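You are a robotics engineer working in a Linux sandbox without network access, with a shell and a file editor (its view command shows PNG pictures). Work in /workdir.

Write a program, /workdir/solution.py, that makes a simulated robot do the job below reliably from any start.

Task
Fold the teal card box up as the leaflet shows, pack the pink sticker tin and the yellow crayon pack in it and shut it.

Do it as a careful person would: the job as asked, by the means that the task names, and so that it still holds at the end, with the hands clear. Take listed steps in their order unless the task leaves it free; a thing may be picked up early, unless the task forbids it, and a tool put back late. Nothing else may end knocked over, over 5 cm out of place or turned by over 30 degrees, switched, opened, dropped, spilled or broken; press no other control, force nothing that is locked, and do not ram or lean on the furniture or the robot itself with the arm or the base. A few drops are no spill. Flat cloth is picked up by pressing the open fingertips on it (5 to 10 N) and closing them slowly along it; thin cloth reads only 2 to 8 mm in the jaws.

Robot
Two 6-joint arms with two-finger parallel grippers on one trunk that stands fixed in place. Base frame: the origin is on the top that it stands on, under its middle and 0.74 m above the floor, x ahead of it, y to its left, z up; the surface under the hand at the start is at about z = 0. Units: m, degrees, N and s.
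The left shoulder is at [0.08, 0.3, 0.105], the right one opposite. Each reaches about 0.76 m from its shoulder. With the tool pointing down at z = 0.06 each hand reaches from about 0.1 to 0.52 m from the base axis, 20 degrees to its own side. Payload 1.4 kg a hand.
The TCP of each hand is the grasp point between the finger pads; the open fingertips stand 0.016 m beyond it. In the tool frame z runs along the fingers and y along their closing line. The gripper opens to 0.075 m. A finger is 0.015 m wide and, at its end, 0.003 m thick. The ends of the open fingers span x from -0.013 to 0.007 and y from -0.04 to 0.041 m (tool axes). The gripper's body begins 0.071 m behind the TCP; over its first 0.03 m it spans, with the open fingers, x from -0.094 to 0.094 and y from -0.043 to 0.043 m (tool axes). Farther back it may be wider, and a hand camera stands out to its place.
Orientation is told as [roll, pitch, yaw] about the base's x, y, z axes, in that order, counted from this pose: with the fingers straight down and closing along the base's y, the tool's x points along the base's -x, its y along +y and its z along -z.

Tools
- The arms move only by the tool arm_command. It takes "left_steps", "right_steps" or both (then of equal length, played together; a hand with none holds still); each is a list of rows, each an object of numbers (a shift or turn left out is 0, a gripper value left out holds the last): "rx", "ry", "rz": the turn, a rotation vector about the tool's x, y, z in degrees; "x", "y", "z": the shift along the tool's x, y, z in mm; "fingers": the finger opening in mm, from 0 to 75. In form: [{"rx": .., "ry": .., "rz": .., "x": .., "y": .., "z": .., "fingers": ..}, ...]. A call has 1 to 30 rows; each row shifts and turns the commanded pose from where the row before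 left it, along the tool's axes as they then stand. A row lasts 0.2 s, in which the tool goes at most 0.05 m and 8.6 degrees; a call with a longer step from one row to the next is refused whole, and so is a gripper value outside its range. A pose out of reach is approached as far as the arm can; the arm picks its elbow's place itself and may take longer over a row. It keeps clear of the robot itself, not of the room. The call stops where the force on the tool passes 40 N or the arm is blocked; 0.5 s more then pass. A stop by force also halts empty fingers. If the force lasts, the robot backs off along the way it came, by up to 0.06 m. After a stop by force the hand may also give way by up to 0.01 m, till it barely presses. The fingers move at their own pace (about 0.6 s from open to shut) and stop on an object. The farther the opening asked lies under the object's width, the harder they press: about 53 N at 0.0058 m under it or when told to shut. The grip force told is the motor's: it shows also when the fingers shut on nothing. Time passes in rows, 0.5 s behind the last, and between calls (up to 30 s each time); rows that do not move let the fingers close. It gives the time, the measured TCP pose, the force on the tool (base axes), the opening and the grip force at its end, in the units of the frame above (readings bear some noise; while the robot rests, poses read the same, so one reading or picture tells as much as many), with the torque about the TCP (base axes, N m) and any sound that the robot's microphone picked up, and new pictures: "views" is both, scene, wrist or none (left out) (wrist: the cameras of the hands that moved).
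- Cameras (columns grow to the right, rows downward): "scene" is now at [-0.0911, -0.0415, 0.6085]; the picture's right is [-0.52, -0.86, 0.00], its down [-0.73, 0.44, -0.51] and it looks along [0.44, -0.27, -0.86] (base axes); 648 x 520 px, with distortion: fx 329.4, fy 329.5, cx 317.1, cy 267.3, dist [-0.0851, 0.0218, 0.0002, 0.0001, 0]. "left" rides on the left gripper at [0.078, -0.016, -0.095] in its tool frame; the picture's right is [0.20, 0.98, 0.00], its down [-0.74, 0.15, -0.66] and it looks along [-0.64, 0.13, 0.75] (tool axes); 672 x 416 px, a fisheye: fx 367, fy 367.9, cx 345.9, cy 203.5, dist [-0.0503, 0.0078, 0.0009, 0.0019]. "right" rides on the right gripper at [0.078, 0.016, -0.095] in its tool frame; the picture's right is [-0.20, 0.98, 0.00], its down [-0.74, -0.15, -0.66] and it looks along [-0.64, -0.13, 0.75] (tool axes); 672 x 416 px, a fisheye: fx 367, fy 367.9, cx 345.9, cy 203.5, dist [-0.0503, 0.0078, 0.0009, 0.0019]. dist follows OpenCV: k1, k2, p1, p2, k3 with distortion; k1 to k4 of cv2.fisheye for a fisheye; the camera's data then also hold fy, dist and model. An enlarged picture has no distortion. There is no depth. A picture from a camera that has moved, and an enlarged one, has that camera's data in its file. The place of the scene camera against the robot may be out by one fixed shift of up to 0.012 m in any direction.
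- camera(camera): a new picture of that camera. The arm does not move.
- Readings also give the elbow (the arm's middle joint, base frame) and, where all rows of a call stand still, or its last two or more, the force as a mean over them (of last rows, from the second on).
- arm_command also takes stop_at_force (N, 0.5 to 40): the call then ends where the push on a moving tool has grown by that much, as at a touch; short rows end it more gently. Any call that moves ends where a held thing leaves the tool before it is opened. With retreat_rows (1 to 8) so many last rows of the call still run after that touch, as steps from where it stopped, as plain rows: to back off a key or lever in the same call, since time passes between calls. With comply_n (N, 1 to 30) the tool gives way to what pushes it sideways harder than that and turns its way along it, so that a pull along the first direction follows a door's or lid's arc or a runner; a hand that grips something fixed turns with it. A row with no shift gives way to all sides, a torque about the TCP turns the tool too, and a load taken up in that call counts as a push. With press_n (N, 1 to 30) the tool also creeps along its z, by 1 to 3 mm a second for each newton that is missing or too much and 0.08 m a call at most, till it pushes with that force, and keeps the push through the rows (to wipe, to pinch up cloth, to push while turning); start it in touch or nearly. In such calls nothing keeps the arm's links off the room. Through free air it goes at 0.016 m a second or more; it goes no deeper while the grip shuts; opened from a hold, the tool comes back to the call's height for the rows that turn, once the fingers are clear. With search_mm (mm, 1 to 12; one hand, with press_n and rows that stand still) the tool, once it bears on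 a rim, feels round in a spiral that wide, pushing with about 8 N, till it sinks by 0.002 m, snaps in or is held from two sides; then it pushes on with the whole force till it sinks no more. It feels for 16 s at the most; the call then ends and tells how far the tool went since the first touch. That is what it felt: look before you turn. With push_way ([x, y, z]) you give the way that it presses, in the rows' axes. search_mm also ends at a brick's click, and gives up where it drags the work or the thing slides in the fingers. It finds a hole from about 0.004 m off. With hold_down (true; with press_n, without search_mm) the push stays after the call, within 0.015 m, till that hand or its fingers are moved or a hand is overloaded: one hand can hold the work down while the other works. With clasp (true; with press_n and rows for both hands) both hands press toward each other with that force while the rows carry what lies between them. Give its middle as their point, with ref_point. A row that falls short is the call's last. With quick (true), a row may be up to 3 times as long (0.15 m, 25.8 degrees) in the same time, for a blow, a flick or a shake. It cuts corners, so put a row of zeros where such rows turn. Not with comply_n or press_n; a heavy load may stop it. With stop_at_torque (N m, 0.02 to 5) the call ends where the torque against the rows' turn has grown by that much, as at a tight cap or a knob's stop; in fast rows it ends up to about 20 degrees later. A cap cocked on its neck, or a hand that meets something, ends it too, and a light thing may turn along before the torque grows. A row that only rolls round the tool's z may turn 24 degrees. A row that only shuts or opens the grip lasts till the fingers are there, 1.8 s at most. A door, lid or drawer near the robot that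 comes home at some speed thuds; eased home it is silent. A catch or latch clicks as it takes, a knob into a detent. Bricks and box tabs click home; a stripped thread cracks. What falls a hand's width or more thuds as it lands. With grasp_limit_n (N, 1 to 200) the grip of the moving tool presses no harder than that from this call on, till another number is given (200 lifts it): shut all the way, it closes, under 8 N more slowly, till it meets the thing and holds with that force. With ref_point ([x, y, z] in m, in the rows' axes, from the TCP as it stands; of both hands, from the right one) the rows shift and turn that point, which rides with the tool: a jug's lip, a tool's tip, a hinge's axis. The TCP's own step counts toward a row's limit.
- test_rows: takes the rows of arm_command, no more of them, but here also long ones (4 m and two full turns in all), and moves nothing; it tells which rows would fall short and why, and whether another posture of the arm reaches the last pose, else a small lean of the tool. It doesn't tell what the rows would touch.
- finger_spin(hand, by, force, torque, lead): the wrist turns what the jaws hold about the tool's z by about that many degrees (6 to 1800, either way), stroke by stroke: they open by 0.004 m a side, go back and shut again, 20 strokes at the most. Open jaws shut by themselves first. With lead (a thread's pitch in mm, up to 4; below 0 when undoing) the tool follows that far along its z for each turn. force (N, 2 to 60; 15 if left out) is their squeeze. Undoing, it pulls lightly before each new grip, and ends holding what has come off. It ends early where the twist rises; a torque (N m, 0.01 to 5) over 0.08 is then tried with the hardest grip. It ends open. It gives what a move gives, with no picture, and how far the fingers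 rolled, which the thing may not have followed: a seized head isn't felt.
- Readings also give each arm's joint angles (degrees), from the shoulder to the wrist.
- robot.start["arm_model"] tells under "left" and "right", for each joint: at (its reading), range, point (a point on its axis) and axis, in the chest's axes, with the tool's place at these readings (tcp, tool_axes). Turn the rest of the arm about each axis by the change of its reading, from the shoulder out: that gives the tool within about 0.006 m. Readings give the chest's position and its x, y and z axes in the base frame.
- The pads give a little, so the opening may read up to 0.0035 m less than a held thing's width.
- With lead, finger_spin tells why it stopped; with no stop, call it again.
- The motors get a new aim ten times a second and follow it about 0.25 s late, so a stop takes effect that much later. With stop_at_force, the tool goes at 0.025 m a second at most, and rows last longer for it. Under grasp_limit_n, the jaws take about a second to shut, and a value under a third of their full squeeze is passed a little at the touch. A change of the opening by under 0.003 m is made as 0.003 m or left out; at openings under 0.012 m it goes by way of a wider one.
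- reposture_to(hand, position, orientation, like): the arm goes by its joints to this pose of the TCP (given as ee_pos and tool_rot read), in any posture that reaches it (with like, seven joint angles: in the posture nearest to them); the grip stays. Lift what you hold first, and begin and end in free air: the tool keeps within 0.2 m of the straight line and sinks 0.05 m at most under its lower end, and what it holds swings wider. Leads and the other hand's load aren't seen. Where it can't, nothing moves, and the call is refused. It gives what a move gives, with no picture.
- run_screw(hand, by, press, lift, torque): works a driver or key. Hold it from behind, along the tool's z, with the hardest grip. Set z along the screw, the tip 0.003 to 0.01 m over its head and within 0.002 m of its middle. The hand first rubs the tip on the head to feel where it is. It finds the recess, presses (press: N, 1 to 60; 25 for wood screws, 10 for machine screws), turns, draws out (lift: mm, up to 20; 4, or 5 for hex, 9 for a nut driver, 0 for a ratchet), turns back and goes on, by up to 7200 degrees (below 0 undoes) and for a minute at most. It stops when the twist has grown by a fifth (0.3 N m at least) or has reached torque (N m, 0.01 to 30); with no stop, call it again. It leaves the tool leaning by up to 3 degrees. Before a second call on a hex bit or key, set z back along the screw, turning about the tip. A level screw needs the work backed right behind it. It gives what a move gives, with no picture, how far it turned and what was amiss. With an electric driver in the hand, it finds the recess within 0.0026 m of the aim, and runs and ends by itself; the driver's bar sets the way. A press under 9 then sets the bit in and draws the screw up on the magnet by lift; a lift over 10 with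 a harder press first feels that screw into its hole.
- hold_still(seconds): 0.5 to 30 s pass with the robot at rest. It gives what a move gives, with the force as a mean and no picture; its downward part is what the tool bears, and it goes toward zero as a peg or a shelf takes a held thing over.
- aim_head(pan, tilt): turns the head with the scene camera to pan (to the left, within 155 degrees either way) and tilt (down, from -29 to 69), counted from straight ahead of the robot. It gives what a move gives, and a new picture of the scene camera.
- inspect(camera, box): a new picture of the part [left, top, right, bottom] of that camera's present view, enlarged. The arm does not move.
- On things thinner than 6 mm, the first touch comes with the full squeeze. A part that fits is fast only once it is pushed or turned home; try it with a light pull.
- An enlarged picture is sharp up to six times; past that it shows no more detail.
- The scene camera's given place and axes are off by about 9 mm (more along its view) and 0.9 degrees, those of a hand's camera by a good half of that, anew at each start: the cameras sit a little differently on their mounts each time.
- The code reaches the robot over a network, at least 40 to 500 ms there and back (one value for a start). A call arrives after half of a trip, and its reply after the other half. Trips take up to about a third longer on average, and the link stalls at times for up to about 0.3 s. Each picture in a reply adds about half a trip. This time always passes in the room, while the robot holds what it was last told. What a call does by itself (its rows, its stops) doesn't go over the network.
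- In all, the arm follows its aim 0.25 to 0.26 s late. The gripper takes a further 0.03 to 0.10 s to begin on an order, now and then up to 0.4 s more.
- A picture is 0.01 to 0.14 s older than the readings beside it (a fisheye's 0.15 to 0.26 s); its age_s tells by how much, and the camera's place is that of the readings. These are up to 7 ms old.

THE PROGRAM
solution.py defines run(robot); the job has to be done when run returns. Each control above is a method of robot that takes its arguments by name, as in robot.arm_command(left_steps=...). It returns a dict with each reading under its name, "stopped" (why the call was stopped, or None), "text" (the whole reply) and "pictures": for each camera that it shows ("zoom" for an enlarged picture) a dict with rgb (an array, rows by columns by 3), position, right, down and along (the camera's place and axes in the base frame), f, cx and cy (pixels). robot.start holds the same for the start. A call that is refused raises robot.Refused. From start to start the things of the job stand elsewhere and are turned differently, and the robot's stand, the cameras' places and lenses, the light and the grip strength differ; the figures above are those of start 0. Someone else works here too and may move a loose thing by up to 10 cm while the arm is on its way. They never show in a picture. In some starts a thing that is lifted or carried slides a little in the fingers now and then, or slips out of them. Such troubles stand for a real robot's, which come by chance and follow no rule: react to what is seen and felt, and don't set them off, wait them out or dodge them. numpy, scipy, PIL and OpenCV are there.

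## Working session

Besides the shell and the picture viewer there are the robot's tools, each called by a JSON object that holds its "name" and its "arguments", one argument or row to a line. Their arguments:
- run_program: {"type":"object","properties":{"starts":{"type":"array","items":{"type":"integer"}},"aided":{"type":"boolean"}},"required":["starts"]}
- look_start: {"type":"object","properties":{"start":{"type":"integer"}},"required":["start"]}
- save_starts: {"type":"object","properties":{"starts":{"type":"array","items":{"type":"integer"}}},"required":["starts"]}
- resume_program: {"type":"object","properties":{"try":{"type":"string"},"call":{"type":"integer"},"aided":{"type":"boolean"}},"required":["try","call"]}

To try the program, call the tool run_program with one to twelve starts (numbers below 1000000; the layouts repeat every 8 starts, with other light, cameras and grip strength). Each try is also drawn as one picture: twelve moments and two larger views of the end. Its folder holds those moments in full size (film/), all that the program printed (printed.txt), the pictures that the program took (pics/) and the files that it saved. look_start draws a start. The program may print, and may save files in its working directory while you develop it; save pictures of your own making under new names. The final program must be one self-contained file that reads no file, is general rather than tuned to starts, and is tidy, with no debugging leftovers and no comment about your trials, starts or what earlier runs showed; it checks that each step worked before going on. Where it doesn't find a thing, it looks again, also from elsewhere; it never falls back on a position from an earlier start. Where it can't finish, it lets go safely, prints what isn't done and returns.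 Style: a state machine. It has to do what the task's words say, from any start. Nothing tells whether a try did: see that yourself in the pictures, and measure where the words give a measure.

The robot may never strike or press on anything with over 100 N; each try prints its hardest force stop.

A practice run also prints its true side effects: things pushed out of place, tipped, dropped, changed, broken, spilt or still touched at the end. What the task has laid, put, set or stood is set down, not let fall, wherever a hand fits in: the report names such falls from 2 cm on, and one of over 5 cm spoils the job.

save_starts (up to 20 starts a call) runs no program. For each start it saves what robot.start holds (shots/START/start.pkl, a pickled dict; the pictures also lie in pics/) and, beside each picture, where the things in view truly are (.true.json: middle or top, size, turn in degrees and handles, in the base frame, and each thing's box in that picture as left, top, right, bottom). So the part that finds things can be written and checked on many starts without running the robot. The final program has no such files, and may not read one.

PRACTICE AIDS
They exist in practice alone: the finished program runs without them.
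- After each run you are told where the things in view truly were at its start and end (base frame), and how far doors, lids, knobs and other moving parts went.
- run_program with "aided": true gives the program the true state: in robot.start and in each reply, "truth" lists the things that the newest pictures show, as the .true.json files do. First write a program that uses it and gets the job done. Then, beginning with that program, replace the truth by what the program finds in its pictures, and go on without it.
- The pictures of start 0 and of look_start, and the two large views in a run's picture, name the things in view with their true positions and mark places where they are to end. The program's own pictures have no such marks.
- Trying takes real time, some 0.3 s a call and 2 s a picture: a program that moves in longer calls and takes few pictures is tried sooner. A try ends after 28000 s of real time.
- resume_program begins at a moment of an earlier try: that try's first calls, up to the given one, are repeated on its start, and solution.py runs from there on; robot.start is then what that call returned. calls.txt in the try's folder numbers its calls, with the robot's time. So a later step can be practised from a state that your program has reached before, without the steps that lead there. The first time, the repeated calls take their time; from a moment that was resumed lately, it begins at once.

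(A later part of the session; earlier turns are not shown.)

```bash
cd /workdir; cat src/e_strokes.py; cat dev/truth.py
```

```text
# ---------------------------------------------------------------- the strokes

def sprung(angle):
    """Where a crease comes to rest after it was bent this far."""
    return 0.58 * (angle - 15.5)


class LiftEdge(Stroke):
    """Pinch a flat panel between its edge and a fingertip behind its crease, and roll it up a little."""
    DIP, ROLL, PUSH, IN, LIFT = -3.0, 33.0, 22, 9, 0

    def __init__(self, box, name, places):
        self.name, self.depth, self.behind = name, EDGE[name], 4.0 if name == "inner wall" else 66 - EDGE[name]
        self.crease = box.changed(HOME).crease(name)
        self.opening = WIDE
        super().__init__(box, [(abs(x - np.mean(places)) * 0.04 + abs(tilt) * 0.4,
                                [self.pose(x, tilt, flip, lean) for lean in (self.DIP, self.ROLL)], (x, tilt, flip))
                               for x in places for tilt in (0, -10, 10) for flip in FLIPS], self.opening, family(name))

    def pose(self, x, tilt, flip, lean):
        return fingertip(self.crease @ shift(x, -self.behind, CARD / 2) @ spin("x", lean) @ spin("y", tilt), flip, self.opening / 2)

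    def level(self, arm, axis):
        """Lean the pressed hand until its load has just passed to the finger on the card, the other still by the table."""
        def lean(angle):
            pivot = shift(*carry(arm.aim(), [0, 0, TIP]))
            arm.play([pivot @ twist(np.r_[axis * angle, 0, 0, 0]) @ inverse(pivot) @ arm.aim()] * 3, press_n=self.PUSH)

        def on_card():
            return arm.torque() @ axis < -0.25

        for step, wanted in (-1.5, False), (1.0, True):
            for _ in range(9):
                if on_card() == wanted:
                    break
                lean(step)

    def do(self, job, arm, settings, holds):
        landing, pivot = job.box.place @ self.pose(*settings, self.DIP), job.box.place @ self.crease
        arm.travel(shift(z=35) @ landing, job.room(), self.opening)
        job.register(arm)
        arm.move([shift(z=20) @ landing, shift(z=5) @ landing])
        arm.stay(7, press_n=self.PUSH)
        self.level(arm, pivot[:3, 0])
        arm.stay(4, 0, press_n=self.PUSH, grasp_limit_n=14)
        show(arm, "pinch", job.box.place @ self.crease)
        pivot[:3, 3] = carry(arm.aim(), [0, -settings[-1] * arm.gap() / 2, TIP])
        arm.play([pivot @ shift(0, -self.IN * part ** 2, np.interp(part, [0, 0.4, 1], [0, 2, self.LIFT])) @ spin("x", part * (self.ROLL - self.DIP))
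                  @ inverse(pivot) @ arm.aim() for part in np.linspace(0, 1, 9)[1:]])
        show(arm, "roll", job.box.place @ self.crease)
        arm.stay(2, WIDE, grasp_limit_n=200)
        arm.rise(35)


class FoldOver(Stroke):
    """Hook a pad under a panel's raised edge and lay the panel over, farther than it is to stay, since it springs back.

    shape: for the panel and those that rise with it, the creases' angles at a few stations of the stroke.
    """

    def __init__(self, box, name, places, shape, force, spots, touched=()):
        self.name, self.home, self.depth, self.force = name, box.changed(HOME), EDGE[name], force
        self.root = self.home.changed(folds=dict.fromkeys(shape, 0)).frames()[name]
        stations = np.array([[box.folds[panel], *angles] for panel, angles in shape.items()])
        self.angles = np.linspace(stations[:, 0].sum(), stations[:, -1].sum(), 21)
        folds = [{panel: np.interp(angle, stations.sum(0), row) for panel, row in zip(shape, stations)} for angle in self.angles]
        self.frames = [inverse(self.root) @ self.home.changed(folds=fold).frames()[name] for fold in folds]
        self.under = min(13.0, carry(self.frames[0], [0, self.depth, 0])[2])
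        ways = [(abs(x - np.mean(places)) * 0.03 + abs(tilt) * 0.15 + (30 + lean) * 0.45,
                 [self.pose(x, lean, tilt, flip, i) for i in range(0, 21, 5)], (x, lean, tilt, flip))
                for x in places for lean in (-30, -22, -15) for tilt in (-25, -12, 0, 12, 25) for flip in FLIPS]
        super().__init__(box, ways, 36.0, (*shape, *touched), [Press(spots)], folds[15])

    def pad(self, x, lean, i, bite=0.0):
        """Where the outer fingertip is aimed at the stroke's i-th step.

        The edge sticks to the pad, so the hand has to take it over the top of its arc: it aims a little high, and in by bite.
        """
        angle = self.angles[i]
        aim = bite * np.array([0, -np.interp(angle, [90, 130], [1, 0]), np.interp(angle + -lean, [40, 70, 100, 120], [0, 0.4, 0.4, 0])])
        if angle < 90 + lean:
            return carry(self.frames[i], [x, self.depth, -CARD / 2]) + carry(spin("x", lean), aim - self.under * UP)
        return carry(self.frames[i], [x, self.depth - 13, -CARD / 2]) + carry(spin("x", lean), aim)

    def pose(self, x, lean, tilt, flip, i, bite=0.0):
        lean = np.interp(self.angles[i], [85, 155], [lean, min(lean / 2, -8)])
        return fingertip(self.root @ shift(*self.pad(x, lean, i, bite)) @ spin("x", lean) @ spin("y", tilt), flip, -18.0)

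    def do(self, job, arm, settings, holds):
        place, root = job.box.place, job.box.place @ self.root
        start, down = place @ self.pose(*settings, 0, -4), -(root @ spin("x", settings[1]))[:3, 2]
        arm.travel(shift(z=20) @ shift(*-15 * down) @ start, job.room(), self.gap)
        self.holds[0].take(job, arm.other(), holds[0])
        job.register(arm)
        arm.move([shift(*-back * down) @ start for back in (20, 7)])
        arm.stay(6, press_n=3, push=down)
        show(arm, "landed", root)
        sunk = np.clip((arm.pose() - start)[:3, 3] @ down, -9, 9) - np.clip(-arm.force() @ down / 2.2, 1.5, 4)
        P("   error", round((arm.pose() - start)[:3, 3] @ down, 1), round(sunk, 1))
        place = shift(*sunk * down) @ place
        arm.move([place @ self.pose(*settings, 0, bite) for bite in (-4, 0, 4, 8, 8)])
        show(arm, "hooked", root)
        arm.move([place @ self.pose(*settings, i, 8) for i in range(1, 21)])
        show(arm, "over", root)
        if self.force:
            arm.stay(10, press_n=self.force)
            show(arm, "press", root)
        arm.move([place @ self.pose(*settings, i) for i in range(20, 0, -1) if self.angles[i] > 50])
        arm.rise(35)


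class RollInnerWall(Stroke):
    """Lead the inner wall over the ears with one finger while the other backs the front wall, and squeeze it home.

    The front wall is kept short of upright: past that it would lever the ears in under the inner wall.
    """
    CHAIN = ("front wall", "wall top", "inner wall")
    # The three creases' angles, the inner fingertip's distance from the last of them, and the hand's lean.
    FREE = ((58, 2, 14, 32, 20), (76, 3, 15, 41, 20), (91, 8, 18, 46, 20), (92, 18, 25, 46, 20), (93, 30, 33, 46, 20),
            (93, 40, 44, 47, 20), (92, 45, 53, 48, 18))
    BACKED = ((90, 50, 62, 49, 14), (90, 54, 70, 49, 9), (90, 58, 80, 48, 4), (90, 64, 88, 46, 0))

    def __init__(self, box):
        self.home = box.changed(HOME)
        ways = [(abs(x) * 0.05 + abs(tilt) * 0.2, [pose for pose, _ in self.path(x, tilt, flip)[2::3]], (x, tilt, flip))
                for x in (-45, -20, 0, 20, 45) for tilt in (-24, -12, 0, 12, 24) for flip in FLIPS]
        super().__init__(box, ways, 50.0, (*self.CHAIN, "left front ear", "right front ear"), [Clamp(box), Seat()],
                         dict(zip(self.CHAIN, (90, 40, 40))))

    def path(self, x, tilt, flip):
        """The hand's poses and openings."""
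        stations = [(carry(self.home.frames()["inner wall"], [0, 34, -42]), 20, 40)]
        for station in self.FREE + self.BACKED:
            *angles, reach, lean = station
            if station in self.FREE:
                angles[1:] = np.maximum(angles[1:], [self.home.folds[name] for name in self.CHAIN[1:]])
            tip = carry(self.home.changed(folds=dict(zip(self.CHAIN, angles))).frames()["inner wall"], [0, reach, -CARD / 2])
            tip[1] -= np.interp(sum(angles), [120, 190], [3, 0])
            wall, closing = self.home.changed(folds={"front wall": angles[0]}).frames()["front wall"], spin("x", lean)[:3, 1]
            gap = (carry(inverse(wall), tip)[2] + CARD / 2) / (closing @ wall[:3, 2]) if station in self.BACKED else WIDE
            stations.append((tip, lean, gap))
        return [(fingertip(shift(x, *tip[1:]) @ spin("x", lean) @ spin("y", tilt), flip, -gap / 2), gap) for tip, lean, gap in stations]

    def do(self, job, arm, settings, holds):
        path = [(job.box.place @ pose, gap) for pose, gap in self.path(*settings)]
        arm.travel(shift(z=35) @ path[0][0], job.room(), path[0][1])
        self.holds[0].take(job, arm.other(), holds[0])
        job.register(arm)
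        arm.move([shift(z=30) @ path[0][0], path[0][0]])
        poses, gaps = [], []
        for (a, gap_a), (b, gap_b) in zip(path, path[1:]):
            steps = between(a, b, 6, 4)
            poses += steps
            gaps += list(np.linspace(gap_a, gap_b, len(steps) + 1)[1:])
        arm.play(poses, gaps)
        show(arm, "down")
        arm.play([shift(*job.box.place[:3, 1] * (5 - path[-1][1] / 2)) @ arm.aim()] * 6, 0, grasp_limit_n=40)
        show(arm, "squeezed")
        clamp, seat, other = *self.holds, arm.other()
        clamp.leave(other)
        job.box, clicks = job.box.changed(folds=dict.fromkeys(self.CHAIN, 90)), job.rig.clicks
        seat.take(job, other, holds[1])
        for _ in range(3):
            seat.push(other, 20)
            if arm.gap() > 12:
                raise Hitch("the inner wall has not gone down")
            arm.stay(2, 0, grasp_limit_n=8)
            for _ in range(2):
                if job.rig.clicks == clicks:
                    seat.push(other, 30)
            if job.rig.clicks > clicks:
                break
            seat.push(other, 6)
            arm.stay(3, 0, grasp_limit_n=200)
        arm.stay(2, 30, grasp_limit_n=200)
        if job.rig.clicks < clicks + 2:
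            seat.push(other, 30)
        arm.back_off(60)


class TurnEar(Stroke):
    """Take an ear between the pads and turn it about its crease until it nearly meets its side wall."""
    SIDE_AT = 87.0

    def __init__(self, box, name, far, spots):
        self.name, self.side, self.home, self.far = name, PANELS[name][0], box.changed(HOME), far
        self.up = np.sign(self.home.frames()[name][2, 0])
        ways = [(abs(tilt - 12) * 0.2, [self.pose(tilt, flip, angle) for angle in np.linspace(box.folds[name], far, 6)], (tilt, flip))
                for tilt in (-12, -6, 0, 6, 12, 18, 25) for flip in FLIPS]
        super().__init__(box, ways, 10.0, (name, self.side), [Press(spots, 12)], {name: 90})

    def pose(self, tilt, flip, angle):
        """Tilt leans the hand out toward the ear's end. An ear that is bent back stands askew between the open fingers."""
        side = np.interp(angle - self.home.folds[self.name], [0, 40], [self.home.folds[self.side], self.SIDE_AT])
        ear = self.home.changed(folds={self.name: angle, self.side: side}).frames()[self.name]
        return fingertip(ear @ shift(6 * self.up, 42, 0) @ spin("x", max(-angle, 0)) @ spin("y", 90 * self.up) @ spin("z", 90) @ spin("y", tilt), flip)

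    def do(self, job, arm, settings, holds):
        place, first = job.box.place, max(self.home.folds[self.name], 0)
        start = place @ self.pose(*settings, self.home.folds[self.name])
        arm.travel(start @ shift(z=-40), job.room(), 40)
        self.holds[0].take(job, arm.other(), holds[0])
        job.register(arm)
        arm.move([start @ shift(z=-35), start, start, place @ self.pose(*settings, first)])
        arm.stay(3, 0, grasp_limit_n=200)
        show(arm, "gripped")
        if arm.gap() > 8:
            raise Hitch("the ear is not between the pads")
        arm.play([place @ self.pose(*settings, angle) for angle in np.linspace(first, self.far, int((self.far - first) / 7))])
        show(arm, "round")
        arm.play([place @ self.pose(*settings, angle) for angle in np.linspace(self.far, sprung(self.far), 11)])
        show(arm, "back")
        arm.stay(2, 24)
        arm.back_off(40)


def glide(start, goal, count):
    """Places of the box on the way from start to goal, both included."""
    x, y, _ = unplanar(start)
    change = np.r_[goal[:2, 3] - start[:2, 3], unplanar(inverse(start) @ goal)[2]]
    return [planar(*(np.r_[x, y, unplanar(start)[2]] + part * change)) for part in np.linspace(0, 1, count)]


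class Drag(Stroke):
    """Slide the flat card with fingertips pressed on its base."""
    TRAIL = 11.0

    def __init__(self, box, goal):
        self.goal = goal
        moves = inverse(box.place) @ np.array(glide(box.place, goal, 3))
        super().__init__(box, [(cost, moves @ pose, pose) for cost, pose in holds_at([(0, 0, 0), (0, 55, 0), (55, 0, 1), (55, 55, 1), (0, -50, 1)])],
                         0.0, ())

    def do(self, job, arm, pose, holds):
        start = job.box.place @ pose
        arm.travel(shift(z=30) @ start, job.room(), 0)
        arm.move([shift(z=4) @ start])
        arm.stay(6, press_n=6)
        way = (self.goal - job.box.place)[:3, 3]
        arm.move([shift(*(way + unit(way) * self.TRAIL)) @ arm.aim()], step=8, press_n=6)
        arm.move([shift(*(25 * UP - unit(way) * self.TRAIL)) @ arm.aim()], step=8)


class Carry(Stroke):
    """Slide and turn the box, held by a wall that stands."""

    def __init__(self, box, goal, walls):
        self.goal = goal
        moves = inverse(box.place) @ np.array(glide(box.place, goal, 5))
        super().__init__(box, [(cost, [shift(z=35) @ grip, *(moves @ grip), shift(z=35) @ moves[-1] @ grip], grip)
                               for cost, grip in grips_on(box, walls)], 36.0, tuple(PANELS))

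    def do(self, job, arm, grip, holds):
        start = job.box.place @ grip
        arm.travel(start @ shift(z=-45), job.room(), self.gap)
        job.register(arm)
        arm.move([start @ shift(z=-40), start])
        arm.stay(3, 0, grasp_limit_n=20)
        show(arm, "gripped")
        if arm.gap() > 8:
            raise Hitch("the wall is not between the pads")
        arm.move([shift(z=1.5) @ place @ grip for place in glide(job.box.place, self.goal, 7)], step=12, turn=4)
        arm.stay(2, self.gap, grasp_limit_n=200)
        arm.back_off(45)

np.set_printoptions(precision=1,suppress=True,linewidth=170)
import pickle, time, traceback
OFF={'left':np.array([1.52,0.82,0.05,2.93,0.81,1.5]),'right':np.array([0.27,0.7,-0.1,0.26,-1.92,-1.97])}
TXT=open('out.txt','w')
def P(*a): print(*a,file=TXT,flush=True)
GAUGE=[np.eye(4)]; TRUTH={}; LAST={}; SNAPS=[]; LOOKS=[]
FRESH=set()
def note(r):
    if r.get('pictures'): FRESH.clear(); FRESH.update(t['name'] for t in r.get('truth') or [])
    for t in r.get('truth') or []: TRUTH[t['name']]=t
    for k,v in r.items():
        if 'sound' in k or 'hear' in k or 'micro' in k: P('SOUND',k,v)
_ask=Rig.ask
def ask(s,c,**k):
    r=_ask(s,c,**k); note(r)
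    if r.get('stopped') and 'left the tool' not in r['stopped']:
        P('STOPPED call',s.calls+1,r['stopped'],{a:v for a,v in r.items() if any(w in a for w in('joint','ft_force','ee_pos'))})
    if r.get('pictures'): SNAPS.append((r['pictures'],{a:v for a,v in s.reply.items() if a not in('pictures','truth','text','arm_model')}|dict(call=s.calls+1),dict(TRUTH)))
    return r
Rig.ask=ask
def true_box():
    t=TRUTH['teal card box']; x,y=np.array(t['centre'][:2])*1000; yaw=t['yaw']
    for n in('lid','back wall'):
        u=TRUTH.get('teal card box '+n)
        if u and 'axis' in u and abs(TRUTH.get('teal card box back wall',{}).get('now',0))<3:
            d=np.array(u['centre'][:2])*1000-[x,y]; y2=math.degrees(math.atan2(-d[0],d[1]))
            if abs(y2-yaw)<0.8: yaw=y2; break
    return Box(planar(x,y,yaw),{n:TRUTH['teal card box '+n]['now'] for n in PANELS if 'teal card box '+n in TRUTH})
def true_things():
    t=TRUTH.get('card box leaflet',dict(centre=[0.515,-0.027,0.133],yaw=-98)); L=planar(t['centre'][0]*1000,t['centre'][1]*1000,t['yaw'])
    out=[(L@shift(0,-96,0)@spin('x',-22)@shift(0,60,143),np.array([210,60,143.]))]
    for n in('pink sticker tin','yellow crayon pack'):
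        if n in TRUTH:
            t=TRUTH[n]; out.append((shift(*np.array(t['centre'])*1000)@spin('z',t['yaw']),np.array(t['size'])*500))
    return out
def show(arm,tag='',frame=None):
    if 'teal card box' not in TRUTH or QUIET[0]: return
    h=arm.hand; r=arm.rig.reply; b=TRUTH['teal card box']; F=inverse(GAUGE[0]@true_box().place if frame is None else frame); N=arm.pose(); A=arm.aim()
    P('  ',tag,h[0],'tip',carry(F@N,[0,0,TIP]),'lag',F[:3,:3]@(carry(N,[0,0,TIP])-carry(A,[0,0,TIP])),'F',F[:3,:3]@r[h+'_ft_force'],'gap %.1f'%arm.gap(),'box',*[int(1000*c) for c in b['centre'][:2]],'%.0f'%b['yaw'],b['tilt'],
        ' '.join('%s=%.0f'%(''.join(w[0] for w in n[14:].split()),t['now']) for n,t in TRUTH.items() if 'now' in t and abs(t['now'])>1.5 and (tag=='SET' or abs(t['now']-LAST.get(n,0))>1.5)))
    if tag=='SET': LAST.update({n:t['now'] for n,t in TRUTH.items() if 'now' in t})
def zoom(rig,pt,w=70):
    c=rig.ask('camera',camera='scene')['pictures']['scene']; d=np.array(pt)/1000-c['position']
    a,e=(d@c['right'])/(d@c['along']),(d@c['down'])/(d@c['along']); k=c['dist']; r2=a*a+e*e; q=1+k[0]*r2+k[1]*r2*r2
    u=np.clip(c['cx']+c['f']*a*q,w,648-w); v=np.clip(c['cy']+c['f']*e*q,w*.8,520-w*.8)
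    rig.ask('inspect',camera='scene',box=[int(u-w),int(v-w*.8),int(u+w),int(v+w*.8)])
def compare(box,tag=''):
    if 'teal card box' not in TRUTH: return
    t=true_box(); GAUGE[0]=box.place@inverse(t.place); ab=lambda n:''.join(w[0] for w in n.split())
    P('  ',tag,'at',unplanar(t.place).round(0),'err',unplanar(box.place)-unplanar(t.place),' '.join('%s%+.0f'%(ab(n),box.folds[n]-t.folds[n]) for n in CREASES if 'teal card box '+n in FRESH and abs(box.folds[n]-t.folds[n])>2.5),'|',
      ' '.join('%s=%.0f'%(ab(n),t.folds[n]) for n in CREASES if abs(t.folds[n]-LAST.get('teal card box '+n,0))>2.5),'| STATE',CALLS[0])
    LAST.update({n:t['now'] for n,t in TRUTH.items() if 'now' in t})
_ask2=Rig.ask
def ask2(s,c,**k):
    r=_ask2(s,c,**k); s.calls+=1; CALLS[0]=s.calls; return r
Rig.ask=ask2; Rig.calls=0
STATE=None; CALLS=[0]; QUIET=[0]
def state(b,tag=''):
    d=dict(head=b.eyes.head_error,mounts=b.eyes.mounts,offsets=b.eyes.offsets,box=(b.box.place,b.box.folds),leaflet=b.leaflet,table=b.table,items=b.items,loose=b.loose,calls=b.rig.calls)
    pickle.dump(d,open('state_%d.pkl'%b.rig.calls,'wb'))
_look=Bench.look
def look(b,*a,**k): _look(b,*a,**k); state(b)
Bench.look=look
def begin(robot):
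    rig=Rig(robot); b=Job(rig); note(robot.start)
    if STATE:
        import base64; d=pickle.loads(base64.b64decode(STATE)); e=b.eyes; e.head_error,e.mounts,e.offsets=d['head'],d['mounts'],d['offsets']; e.forget()
        b.box=Box(*d['box']); b.leaflet,b.table,b.items=d['leaflet'],d['table'] if 'table' in d else planar(310,-60,1),d['items']; e.leaflet=b.leaflet; b.loose=d.get('loose',CREASES); rig.calls=d.get('calls',100); e.scene(); compare(b.box)
    else:
        b.survey(); compare(b.box); b.calibrate(); P(*b.eyes.debug); compare(b.box)
        t=TRUTH.get('card box leaflet'); P('leaflet',unplanar(b.leaflet),t and (t['centre'],t['yaw']),'table',unplanar(b.table))
        for n in ITEMS:
            r=find_item(b.eyes.whole,n); t=TRUTH.get(n); P(n,r and (unplanar(r[0]),r[1]),t and (t['centre'],t['yaw']))
            if r: b.items[n]=r[0]
        state(b)
    return b
def run(robot):
    try: main(begin(robot))
    except Exception: P(traceback.format_exc())
    pickle.dump(SNAPS,open('snaps.pkl','wb')); pickle.dump([(c,[(g.place,g.folds) for g in gs],m,l,p) for c,gs,m,l,p in LOOKS],open('looks.pkl','wb'))
SLOW=[0,None]
_play=Arm.play
def play(s,poses,gaps=None,**k):
    n=SLOW[0]
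    if not n or len(poses)<=n or 'press_n' in k or SLOW[1]: return _play(s,poses,gaps,**k)
    for i in range(0,len(poses),n):
        _play(s,poses[i:i+n],gaps if np.ndim(gaps)==0 else gaps[i:i+n],**k); show(s,'  .%d'%i)
Arm.play=play
_travel=Arm.travel
def travel(s,*a,**k):
    SLOW[1]='travel'
    try: _travel(s,*a,**k)
    finally: SLOW[1]=None
Arm.travel=travel
def fine(b,tag):
    r=b.rig.reply
    P(tag,' '.join('%s=%.1f'%(''.join(w[0] for w in n[14:].split()),t['now']) for n,t in TRUTH.items() if 'now' in t and abs(t['now'])>1.5),'FL',r['left_ft_force'],'FR',r['right_ft_force'],'gap %.1f %.1f'%(r['left_finger_gap']*1e3,r['right_finger_gap']*1e3),[l for l in r['text'].split('\n') if 'ound' in l or 'click' in l])

def machine(b,st,stop=None):
    n=0
    while st and st.__name__!=stop:
        try: st=st()
        except Hitch as h:
            P('HITCH',st.__name__,h); n+=1
            if n>4 or st.__name__=='roll_inner_wall': b.let_go(); b.look(); return
            b.let_go(); b.look()
```

```bash
cd /workdir; cat src/f_job.py
```

```text
# ---------------------------------------------------------------- the job

PARKINGS = np.array([[turn, *fold, 0, 0] for turn in range(-40, 91, 10) for fold in ((-10, 95, 80), (-35, 112, 82))], float)


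class Bench:
    """The two arms at work on the box, with what is known of it and of the things around it."""

    def __init__(self, rig):
        self.rig, self.eyes = rig, Eyes(rig)
        self.box, self.leaflet, self.table, self.items = None, None, None, {}
        self.working, self.hoped, self.loose, self.moves, self.tries = None, None, CREASES, 0, {}

    @property
    def around(self):
        blocks = [(self.leaflet @ SHEET @ shift(0, 40, 150), np.array([213.0, 43, 152])),
                  (self.leaflet @ shift(0, 50, 125), np.array([213.0, 50, 125])),
                  (self.table @ shift(TABLE[0] + 100), np.array([100.0, 2000, 2000])),
                  (self.table @ shift(0, TABLE[1] + 100), np.array([2000.0, 100, 2000]))]
        return Room(blocks + [(place @ shift(z=ITEMS[name][2] / 2), ITEMS[name] / 2) for name, place in self.items.items()],
                    self.rig.offsets)

    def room(self):
        return self.around.including(self.box.blocks())

    def survey(self):
        """Find the blank, the leaflet and the table, which stands in a corner of the room, before an arm moves."""
        views = [self.eyes.scene(pan) for pan in (None, 70, -40, 0)]
        for view in views:
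            fit = find_blank(view)
            if fit.share > 0.75 and fit.count > 120:
                error = inverse(view.pose) @ fit.pose
                break
        else:
            raise Hitch("the blank is not in view")
        for view in views:
            view.pose = view.pose @ error
        self.box, self.leaflet = fit.box, next((place for view in views if (place := find_leaflet(view, fit.box)) is not None), None)
        if self.leaflet is None:
            raise Hitch("the leaflet is not in view")
        self.table = find_table(views, self.box, self.leaflet)

    def parking(self, arm, sights):
        """A folded posture near the arm's present one, out of the other arm's way, that leaves the head its view of the sights."""
        options, eye = PARKINGS * [1 if arm.hand == "left" else -1, 1, 1, 1, 1, 1], self.eyes.whole.pose[:3, 3]
        aside = np.linalg.norm(cross(balls(arm.hand, options, WIDE)[:, :, None] - eye, unit(sights - eye)), axis=-1)
        hidden = (aside < BALL_RADII[:, None] + 8).any(1).mean(1)
        return options[(150 * hidden + 0.1 * np.abs(options - arm.joints())[:, :3].max(1) + 0.3 * np.maximum(20 - PARKINGS[:, 0], 0)
                        - 2 * np.minimum(self.room().clearance(arm.hand, options, WIDE), 35)).argmin()]

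    def park(self, *arms, sights=None):
        """Take the arms out of the head's view of the box, above all of its raised parts."""
        if sights is None:
            wanted = np.isin(RIM_PANEL, [NAMES.index(name) for name in raised(self.box)])
            points = on_panels(panel_frames(self.box), RIM_PANEL, np.c_[RIM_POINT, 0 * RIM_PANEL])
            sights = np.vstack([points[::12], points[wanted][::4]])
        self.eyes.forget()
        for arm in arms or self.rig.arms.values():
            arm.travel(self.parking(arm, sights), self.room())

    def lookouts(self, arm, spots, count, room_needed):
        """Joint angles, unlike each other, from which the hand's camera looks at one of these spots of the box."""
        poses = np.array([self.box.place @ shift(*spot) @ spin("z", turn) @ spin("x", lean) @ spin("y", tilt) @ shift(-100, 0, 125) @ DOWN
                          for spot in spots for turn in range(0, 360, 20) for lean in (-18, 0, 18) for tilt in (-10, 12, 30)])
        joints, other = joints_for(arm.hand, poses), arm.other()
        room = self.room().including([], self.around.covers(other.hand, other.joints(), other.gap())[0])
        joints = joints[room.joint_room(arm.hand, joints) > 5]
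        clear = room.clearance(arm.hand, joints, WIDE) if len(joints) else np.zeros(0)
        joints, chosen = joints[clear > room_needed], []
        while len(chosen) < min(count, len(joints)):
            away = [np.linalg.norm((joints - taken) * [1, 1, 1, 1, 1, 0.4], axis=-1) for taken in chosen]
            chosen.append(joints[np.min(away, 0).argmax() if away else np.linalg.norm(joints - np.median(joints, 0), axis=-1).argmin()])
        return chosen

    def calibrate(self):
        """Show the flat blank to all three cameras, and so find their mounts' errors and those of the arms' readings."""
        self.park()
        self.eyes.scene()
        rough, view = self.box.place, self.eyes.close_up(self.corners())
        fit, shots = Fit(view, place_box(view, self.box, (120, 120, 30)), 30, (1.0, 12)), []
        if fit.share < 0.75:
            raise Hitch("the blank is not where it was seen")
        self.box, head_pose, put_right = fit.box, fit.pose, HOME
        for hand, arm in self.rig.arms.items():
            views = []
            for joints in self.lookouts(arm, [(0, v, 0) for v in (-60, 50, 160)], 5, 40):
                arm.travel(joints, self.room(), WIDE)
                views.append(self.eyes.wrist(arm))
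                fit = max((Fit(views[-1], self.box.changed(shift(dx, dy) @ put_right @ self.box.place), camera=(2.5, 20), reaches=FAR)
                           for dx in (-25, 0, 25) for dy in (-25, 0, 25)), key=Fit.merit)
                if fit.share < 0.85: P("shot", hand, joints, fit.count, round(fit.share, 2))
                if fit.count > 60 and fit.share > 0.75:
                    shots.append((hand, arm.joints() - arm.offsets, self.box.place @ inverse(fit.box.place) @ fit.pose))
                    put_right = self.eyes.solve(shots)
            if sum(shot[0] == hand for shot in shots) < 3:
                raise Hitch(f"the {hand} hand's camera does not see the blank")
            self.eyes.set_mount(hand, views)
            self.park(arm)
        put_right = self.eyes.solve(shots)
        self.eyes.head_error = self.eyes.head_error @ inverse(view.pose) @ put_right @ head_pose
        self.box = self.box.changed(put_right @ self.box.place)
        self.leaflet, self.table = (self.box.place @ inverse(rough) @ place for place in (self.leaflet, self.table))
        leaflet = find_leaflet(self.eyes.scene(), self.box)
        self.eyes.leaflet = self.leaflet = self.leaflet if leaflet is None else leaflet

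    def corners(self, box=None):
        return np.vstack(list((box or self.box).corners().values()))

    def register(self, arm, needed=True):
        """Check the box by the hand's camera, which shows more than the head's."""
        seen = self.eyes.register(arm, self.box, self.loose, needed)
        if any(abs(seen.folds[name] - self.box.folds[name]) > 12 for name in CREASES):
            self.box, self.hoped = seen, None
            raise Hitch("a panel stands otherwise than it seemed")

    def look(self):
        """Find the box's place and folds anew, whether the last stroke has worked or not."""
        guesses = [self.box] if self.hoped is None else [self.hoped, self.box]
        moved = [name for name in CREASES if guesses[0].folds[name] != self.box.folds[name]]
        self.box, self.hoped = guesses[0], None
        self.park()
        view = self.eyes.close_up(np.vstack([self.corners(guess) for guess in guesses]))
        fit = max((Fit(view, guess, 15) for guess in guesses), key=Fit.merit)
        if fit.share < 0.7:
            fit = Fit(self.eyes.scene(), place_box(self.eyes.whole, fit.box, (135, 135, 48)), 15)
            view = self.eyes.close_up(self.corners(fit.box))
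        LOOKS.append((self.rig.calls, guesses, moved, self.loose, fit.box.place))
        fit = max((follow(view, guess.changed(fit.box.place), moved, self.loose, 15) for guess in guesses[:1 + bool(moved)]), key=Fit.merit)
        self.box = fit.box
        compare(self.box, "look %d %.2f" % (fit.count, fit.share))

    def perform(self, stroke, hoped):
        """Do a stroke where the box lies, then look at the result; hoped: the box as it should be then."""
        score, hand, settings, holds = stroke.best(self.box.place, self.around, WORKABLE)
        P("--", type(stroke).__name__, getattr(stroke, "name", ""), round(score, 1), hand, settings if np.ndim(settings) < 2 else "", *[carry(inverse(self.box.place) @ hold, [0, 0, TIP])[:2] for hold in holds or ()], "call", self.rig.calls)
        if hand is None:
            raise Hitch("no hand can reach")
        self.working = arm = self.rig.arms[hand]
        self.hoped = hoped
        stroke.do(self, arm, settings, holds)
        if holds:
            stroke.holds[-1].leave(arm.other())
        before, self.box = self.box, hoped
        self.park(*([arm.other(), arm] if holds else [arm]))
        self.box = before
        self.look()

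    def let_go(self):
        """Ease the hands off, open them and draw them back from wherever they are, the helping one last."""
        low = [arm for arm in self.rig.arms.values() if arm.pose()[2, 3] < 125]
        low.sort(key=lambda arm: arm is not self.working)
        for arm in low:
            with contextlib.suppress(Hitch):
                arm.move([arm.pose()])
                arm.stay(3, None if arm.gap() < 1 else min(arm.gap() + 25, WIDE), grasp_limit_n=200)
        for draw, arm in itertools.product((Arm.back_off, Arm.rise, Arm.rise), low):
            if arm.pose()[2, 3] < 110:
                with contextlib.suppress(Hitch):
                    draw(arm, 125 - arm.pose()[2, 3])

    def room_for_box(self, places):
        """Least distance of the card, at any of these places, from the things around it and from the table's edges."""
        card = np.vstack([np.linspace(a, b, int(np.linalg.norm(b - a) / 25) + 2)
                          for corners in self.box.changed(HOME).corners().values() for a, b in itertools.combinations(corners, 2)])
        points = np.vstack([carry(place, card) for place in places])
        return min(self.around.distance(points).min(), (TABLE - np.abs(carry(inverse(self.table), points)[:, :2])).min() + 20)

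    def better_place(self, strokes):
        """A stroke that moves the box to where the hands can do these strokes better, or None."""
        def score(place, least):
            result = np.inf
            for stroke in strokes:
                result = min(result, stroke.best(place, self.around, least)[0])
                if result <= least:
                    break
            return result

        start = self.box.place
        best, move = score(start, -300), None
        if best >= GOOD_ENOUGH - 5 * self.moves:
            return None
        walls = [wall for wall in ("right side", "left side") if 65 < self.box.folds[wall] < 110]
        x, y, yaw = unplanar(start)
        turns = range(-90, 91, 15) if walls else [0]
        changes = sorted(itertools.product(range(-140, 141, 20), range(-280, 281, 40), turns), key=lambda change: effort(*change))
        need = min(14.0, self.room_for_box([start]) - 1)
        for dx, dy, turn in changes:
            cost, goal = 2 + effort(dx, dy, turn), planar(x + dx, y + dy, yaw + turn)
            if best + cost > 17:
                break
            if not (140 < x + dx < 360 and abs(y + dy) < 260) or self.room_for_box([goal]) < 14:
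                continue
            value = min(score(goal, best + cost), 17.0)
            if value > best + cost and self.room_for_box(glide(start, goal, 12)) >= need:
                stroke = Carry(self.box, goal, walls) if walls else Drag(self.box, goal)
                if stroke.best(start, self.around, 0.0)[1]:
                    best, move = value - cost, stroke
        P("MOVE", move and unplanar(move.goal), round(best, 1))
        return move

    def work(self, stroke, folds, then=()):
        """Do the stroke, which is to leave these folds; but move the box instead if it, or those after it, need that."""
        move = self.better_place([*then, stroke]) if self.moves < 4 else None
        self.moves = self.moves + 1 if move else 0
        if move:
            self.perform(move, self.box.changed(move.goal))
        else:
            self.count(f"{type(stroke).__name__} {list(folds)}", 6)
            self.perform(stroke, self.box.changed(folds=folds))

    def count(self, what, most):
        self.tries[what] = self.tries.get(what, 0) + 1
        if self.tries[what] > most:
            raise Stuck(f"{what} failed {most} times")


def effort(dx, dy, turn):
    return math.hypot(dx, dy) * 0.02 + abs(turn) * 0.04


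SIDES = ("right side", "left side")
EARS = ("right back ear", "left back ear", "right front ear", "left front ear")
LID_PARTS = ("right lid wing", "left lid wing", "lid flap")
FRONT = RollInnerWall.CHAIN


class Job(Bench):
    """The state machine: each state does one stroke, looks at the result, and names the next state."""

    def first_short(self, names, angle):
        return next((name for name in names if self.box.folds[name] < angle), None)

    def lay_over(self, name, places, shape, force, spots, folds, touched=()):
        """Lift a flat panel's edge, or fold over a panel whose edge is up."""
        if self.box.edge_height(name) > 8:
            self.work(FoldOver(self.box, name, places, shape, force, spots, touched), folds)
        else:
            lifted = {name: self.box.folds[name] + 10}
            self.work(LiftEdge(self.box, name, places), lifted,
                      [FoldOver(self.box.changed(folds=lifted), name, places, shape, force, spots, touched)])

    def fold_sides(self):
        name = self.first_short(SIDES, 80)
        if name is None:
            return self.turn_ears
        way = 1 if name == SIDES[0] else -1
        spots = [(-way * u, v, cost) for u in (0, 50) for v, cost in ((-170, 10), (-110, 6), (-60, 0), (60, 0), (110, 6), (170, 10))]
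        ears = family(name)[1:]
        self.lay_over(name, (-30, -15, 0, 15, 30), {name: [168]}, 24, spots, {name: 86} | dict.fromkeys(ears, -35), ears)
        return self.fold_sides

    def turn_ears(self):
        name = self.first_short(EARS, 76)
        if name is None:
            return self.raise_front_wall
        lifted = self.box.edge_height("inner wall") > 8
        if name in EARS[2:] and not lifted:
            self.work(LiftEdge(self.box, "inner wall", (-40, -20, 0, 20, 40)), {"inner wall": 10})
            return self.turn_ears
        spots = [(u, v, cost) for u in (-50, 0, 50)
                 for v, cost in ((-170, 3), (-110, 1), (-40, 0), (40, 0), (110, 1), (170, 3), (240, 4))[int(lifted):]]
        stroke = TurnEar(self.box, name, 160, spots)
        if self.box.folds[name] < 35 and stroke.best(self.box.place, self.around, GOOD_ENOUGH)[1] is None:
            stroke = TurnEar(self.box, name, self.box.folds[name] + 110, spots)
        self.work(stroke, {name: sprung(stroke.far)})
        return self.turn_ears

    def raise_front_wall(self):
        if self.box.folds["front wall"] > 30:
            return self.roll_inner_wall
        spots = [(u, v, cost) for u in (-45, -20, 0, 20, 45) for v, cost in ((20, 0), (40, 0), (55, 1))]
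        self.lay_over("inner wall", (-20, 0, 20), dict(zip(FRONT, ([35, 88], [10, 9], [22, 21]))), 0, spots, dict(zip(FRONT, (43, 1, 12))))
        return self.raise_front_wall

    def roll_inner_wall(self):
        if self.box.folds["front wall"] > 84 and sum(self.box.folds[name] for name in FRONT) > 255:
            self.box = self.box.changed(folds=dict.fromkeys(FRONT, 90))
            return self.crease_lid_parts
        self.work(RollInnerWall(self.box), dict.fromkeys(FRONT + SIDES + EARS[2:], 90))
        return self.roll_inner_wall

    def crease_lid_parts(self):
        name = self.first_short(LID_PARTS, 84)
        if name is None:
            return None
        way = {"right lid wing": 1, "left lid wing": -1, "lid flap": 0}[name]
        if way:
            places = [-way * x for x in (5, 18, 30)]
            spots = [(-way * u, v, cost) for u in (0, 35, 60) for v, cost in ((180, 1), (220, 0), (260, 0))]
        else:
            places = (-30, 0, 30)
            spots = [(u, v, abs(u) * 0.02 + cost) for u in (-45, 0, 45) for v, cost in ((175, 1), (190, 0), (205, 1))]
        self.lay_over(name, places, {name: [168]}, 10, spots, {name: 90})
        return self.crease_lid_parts
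```

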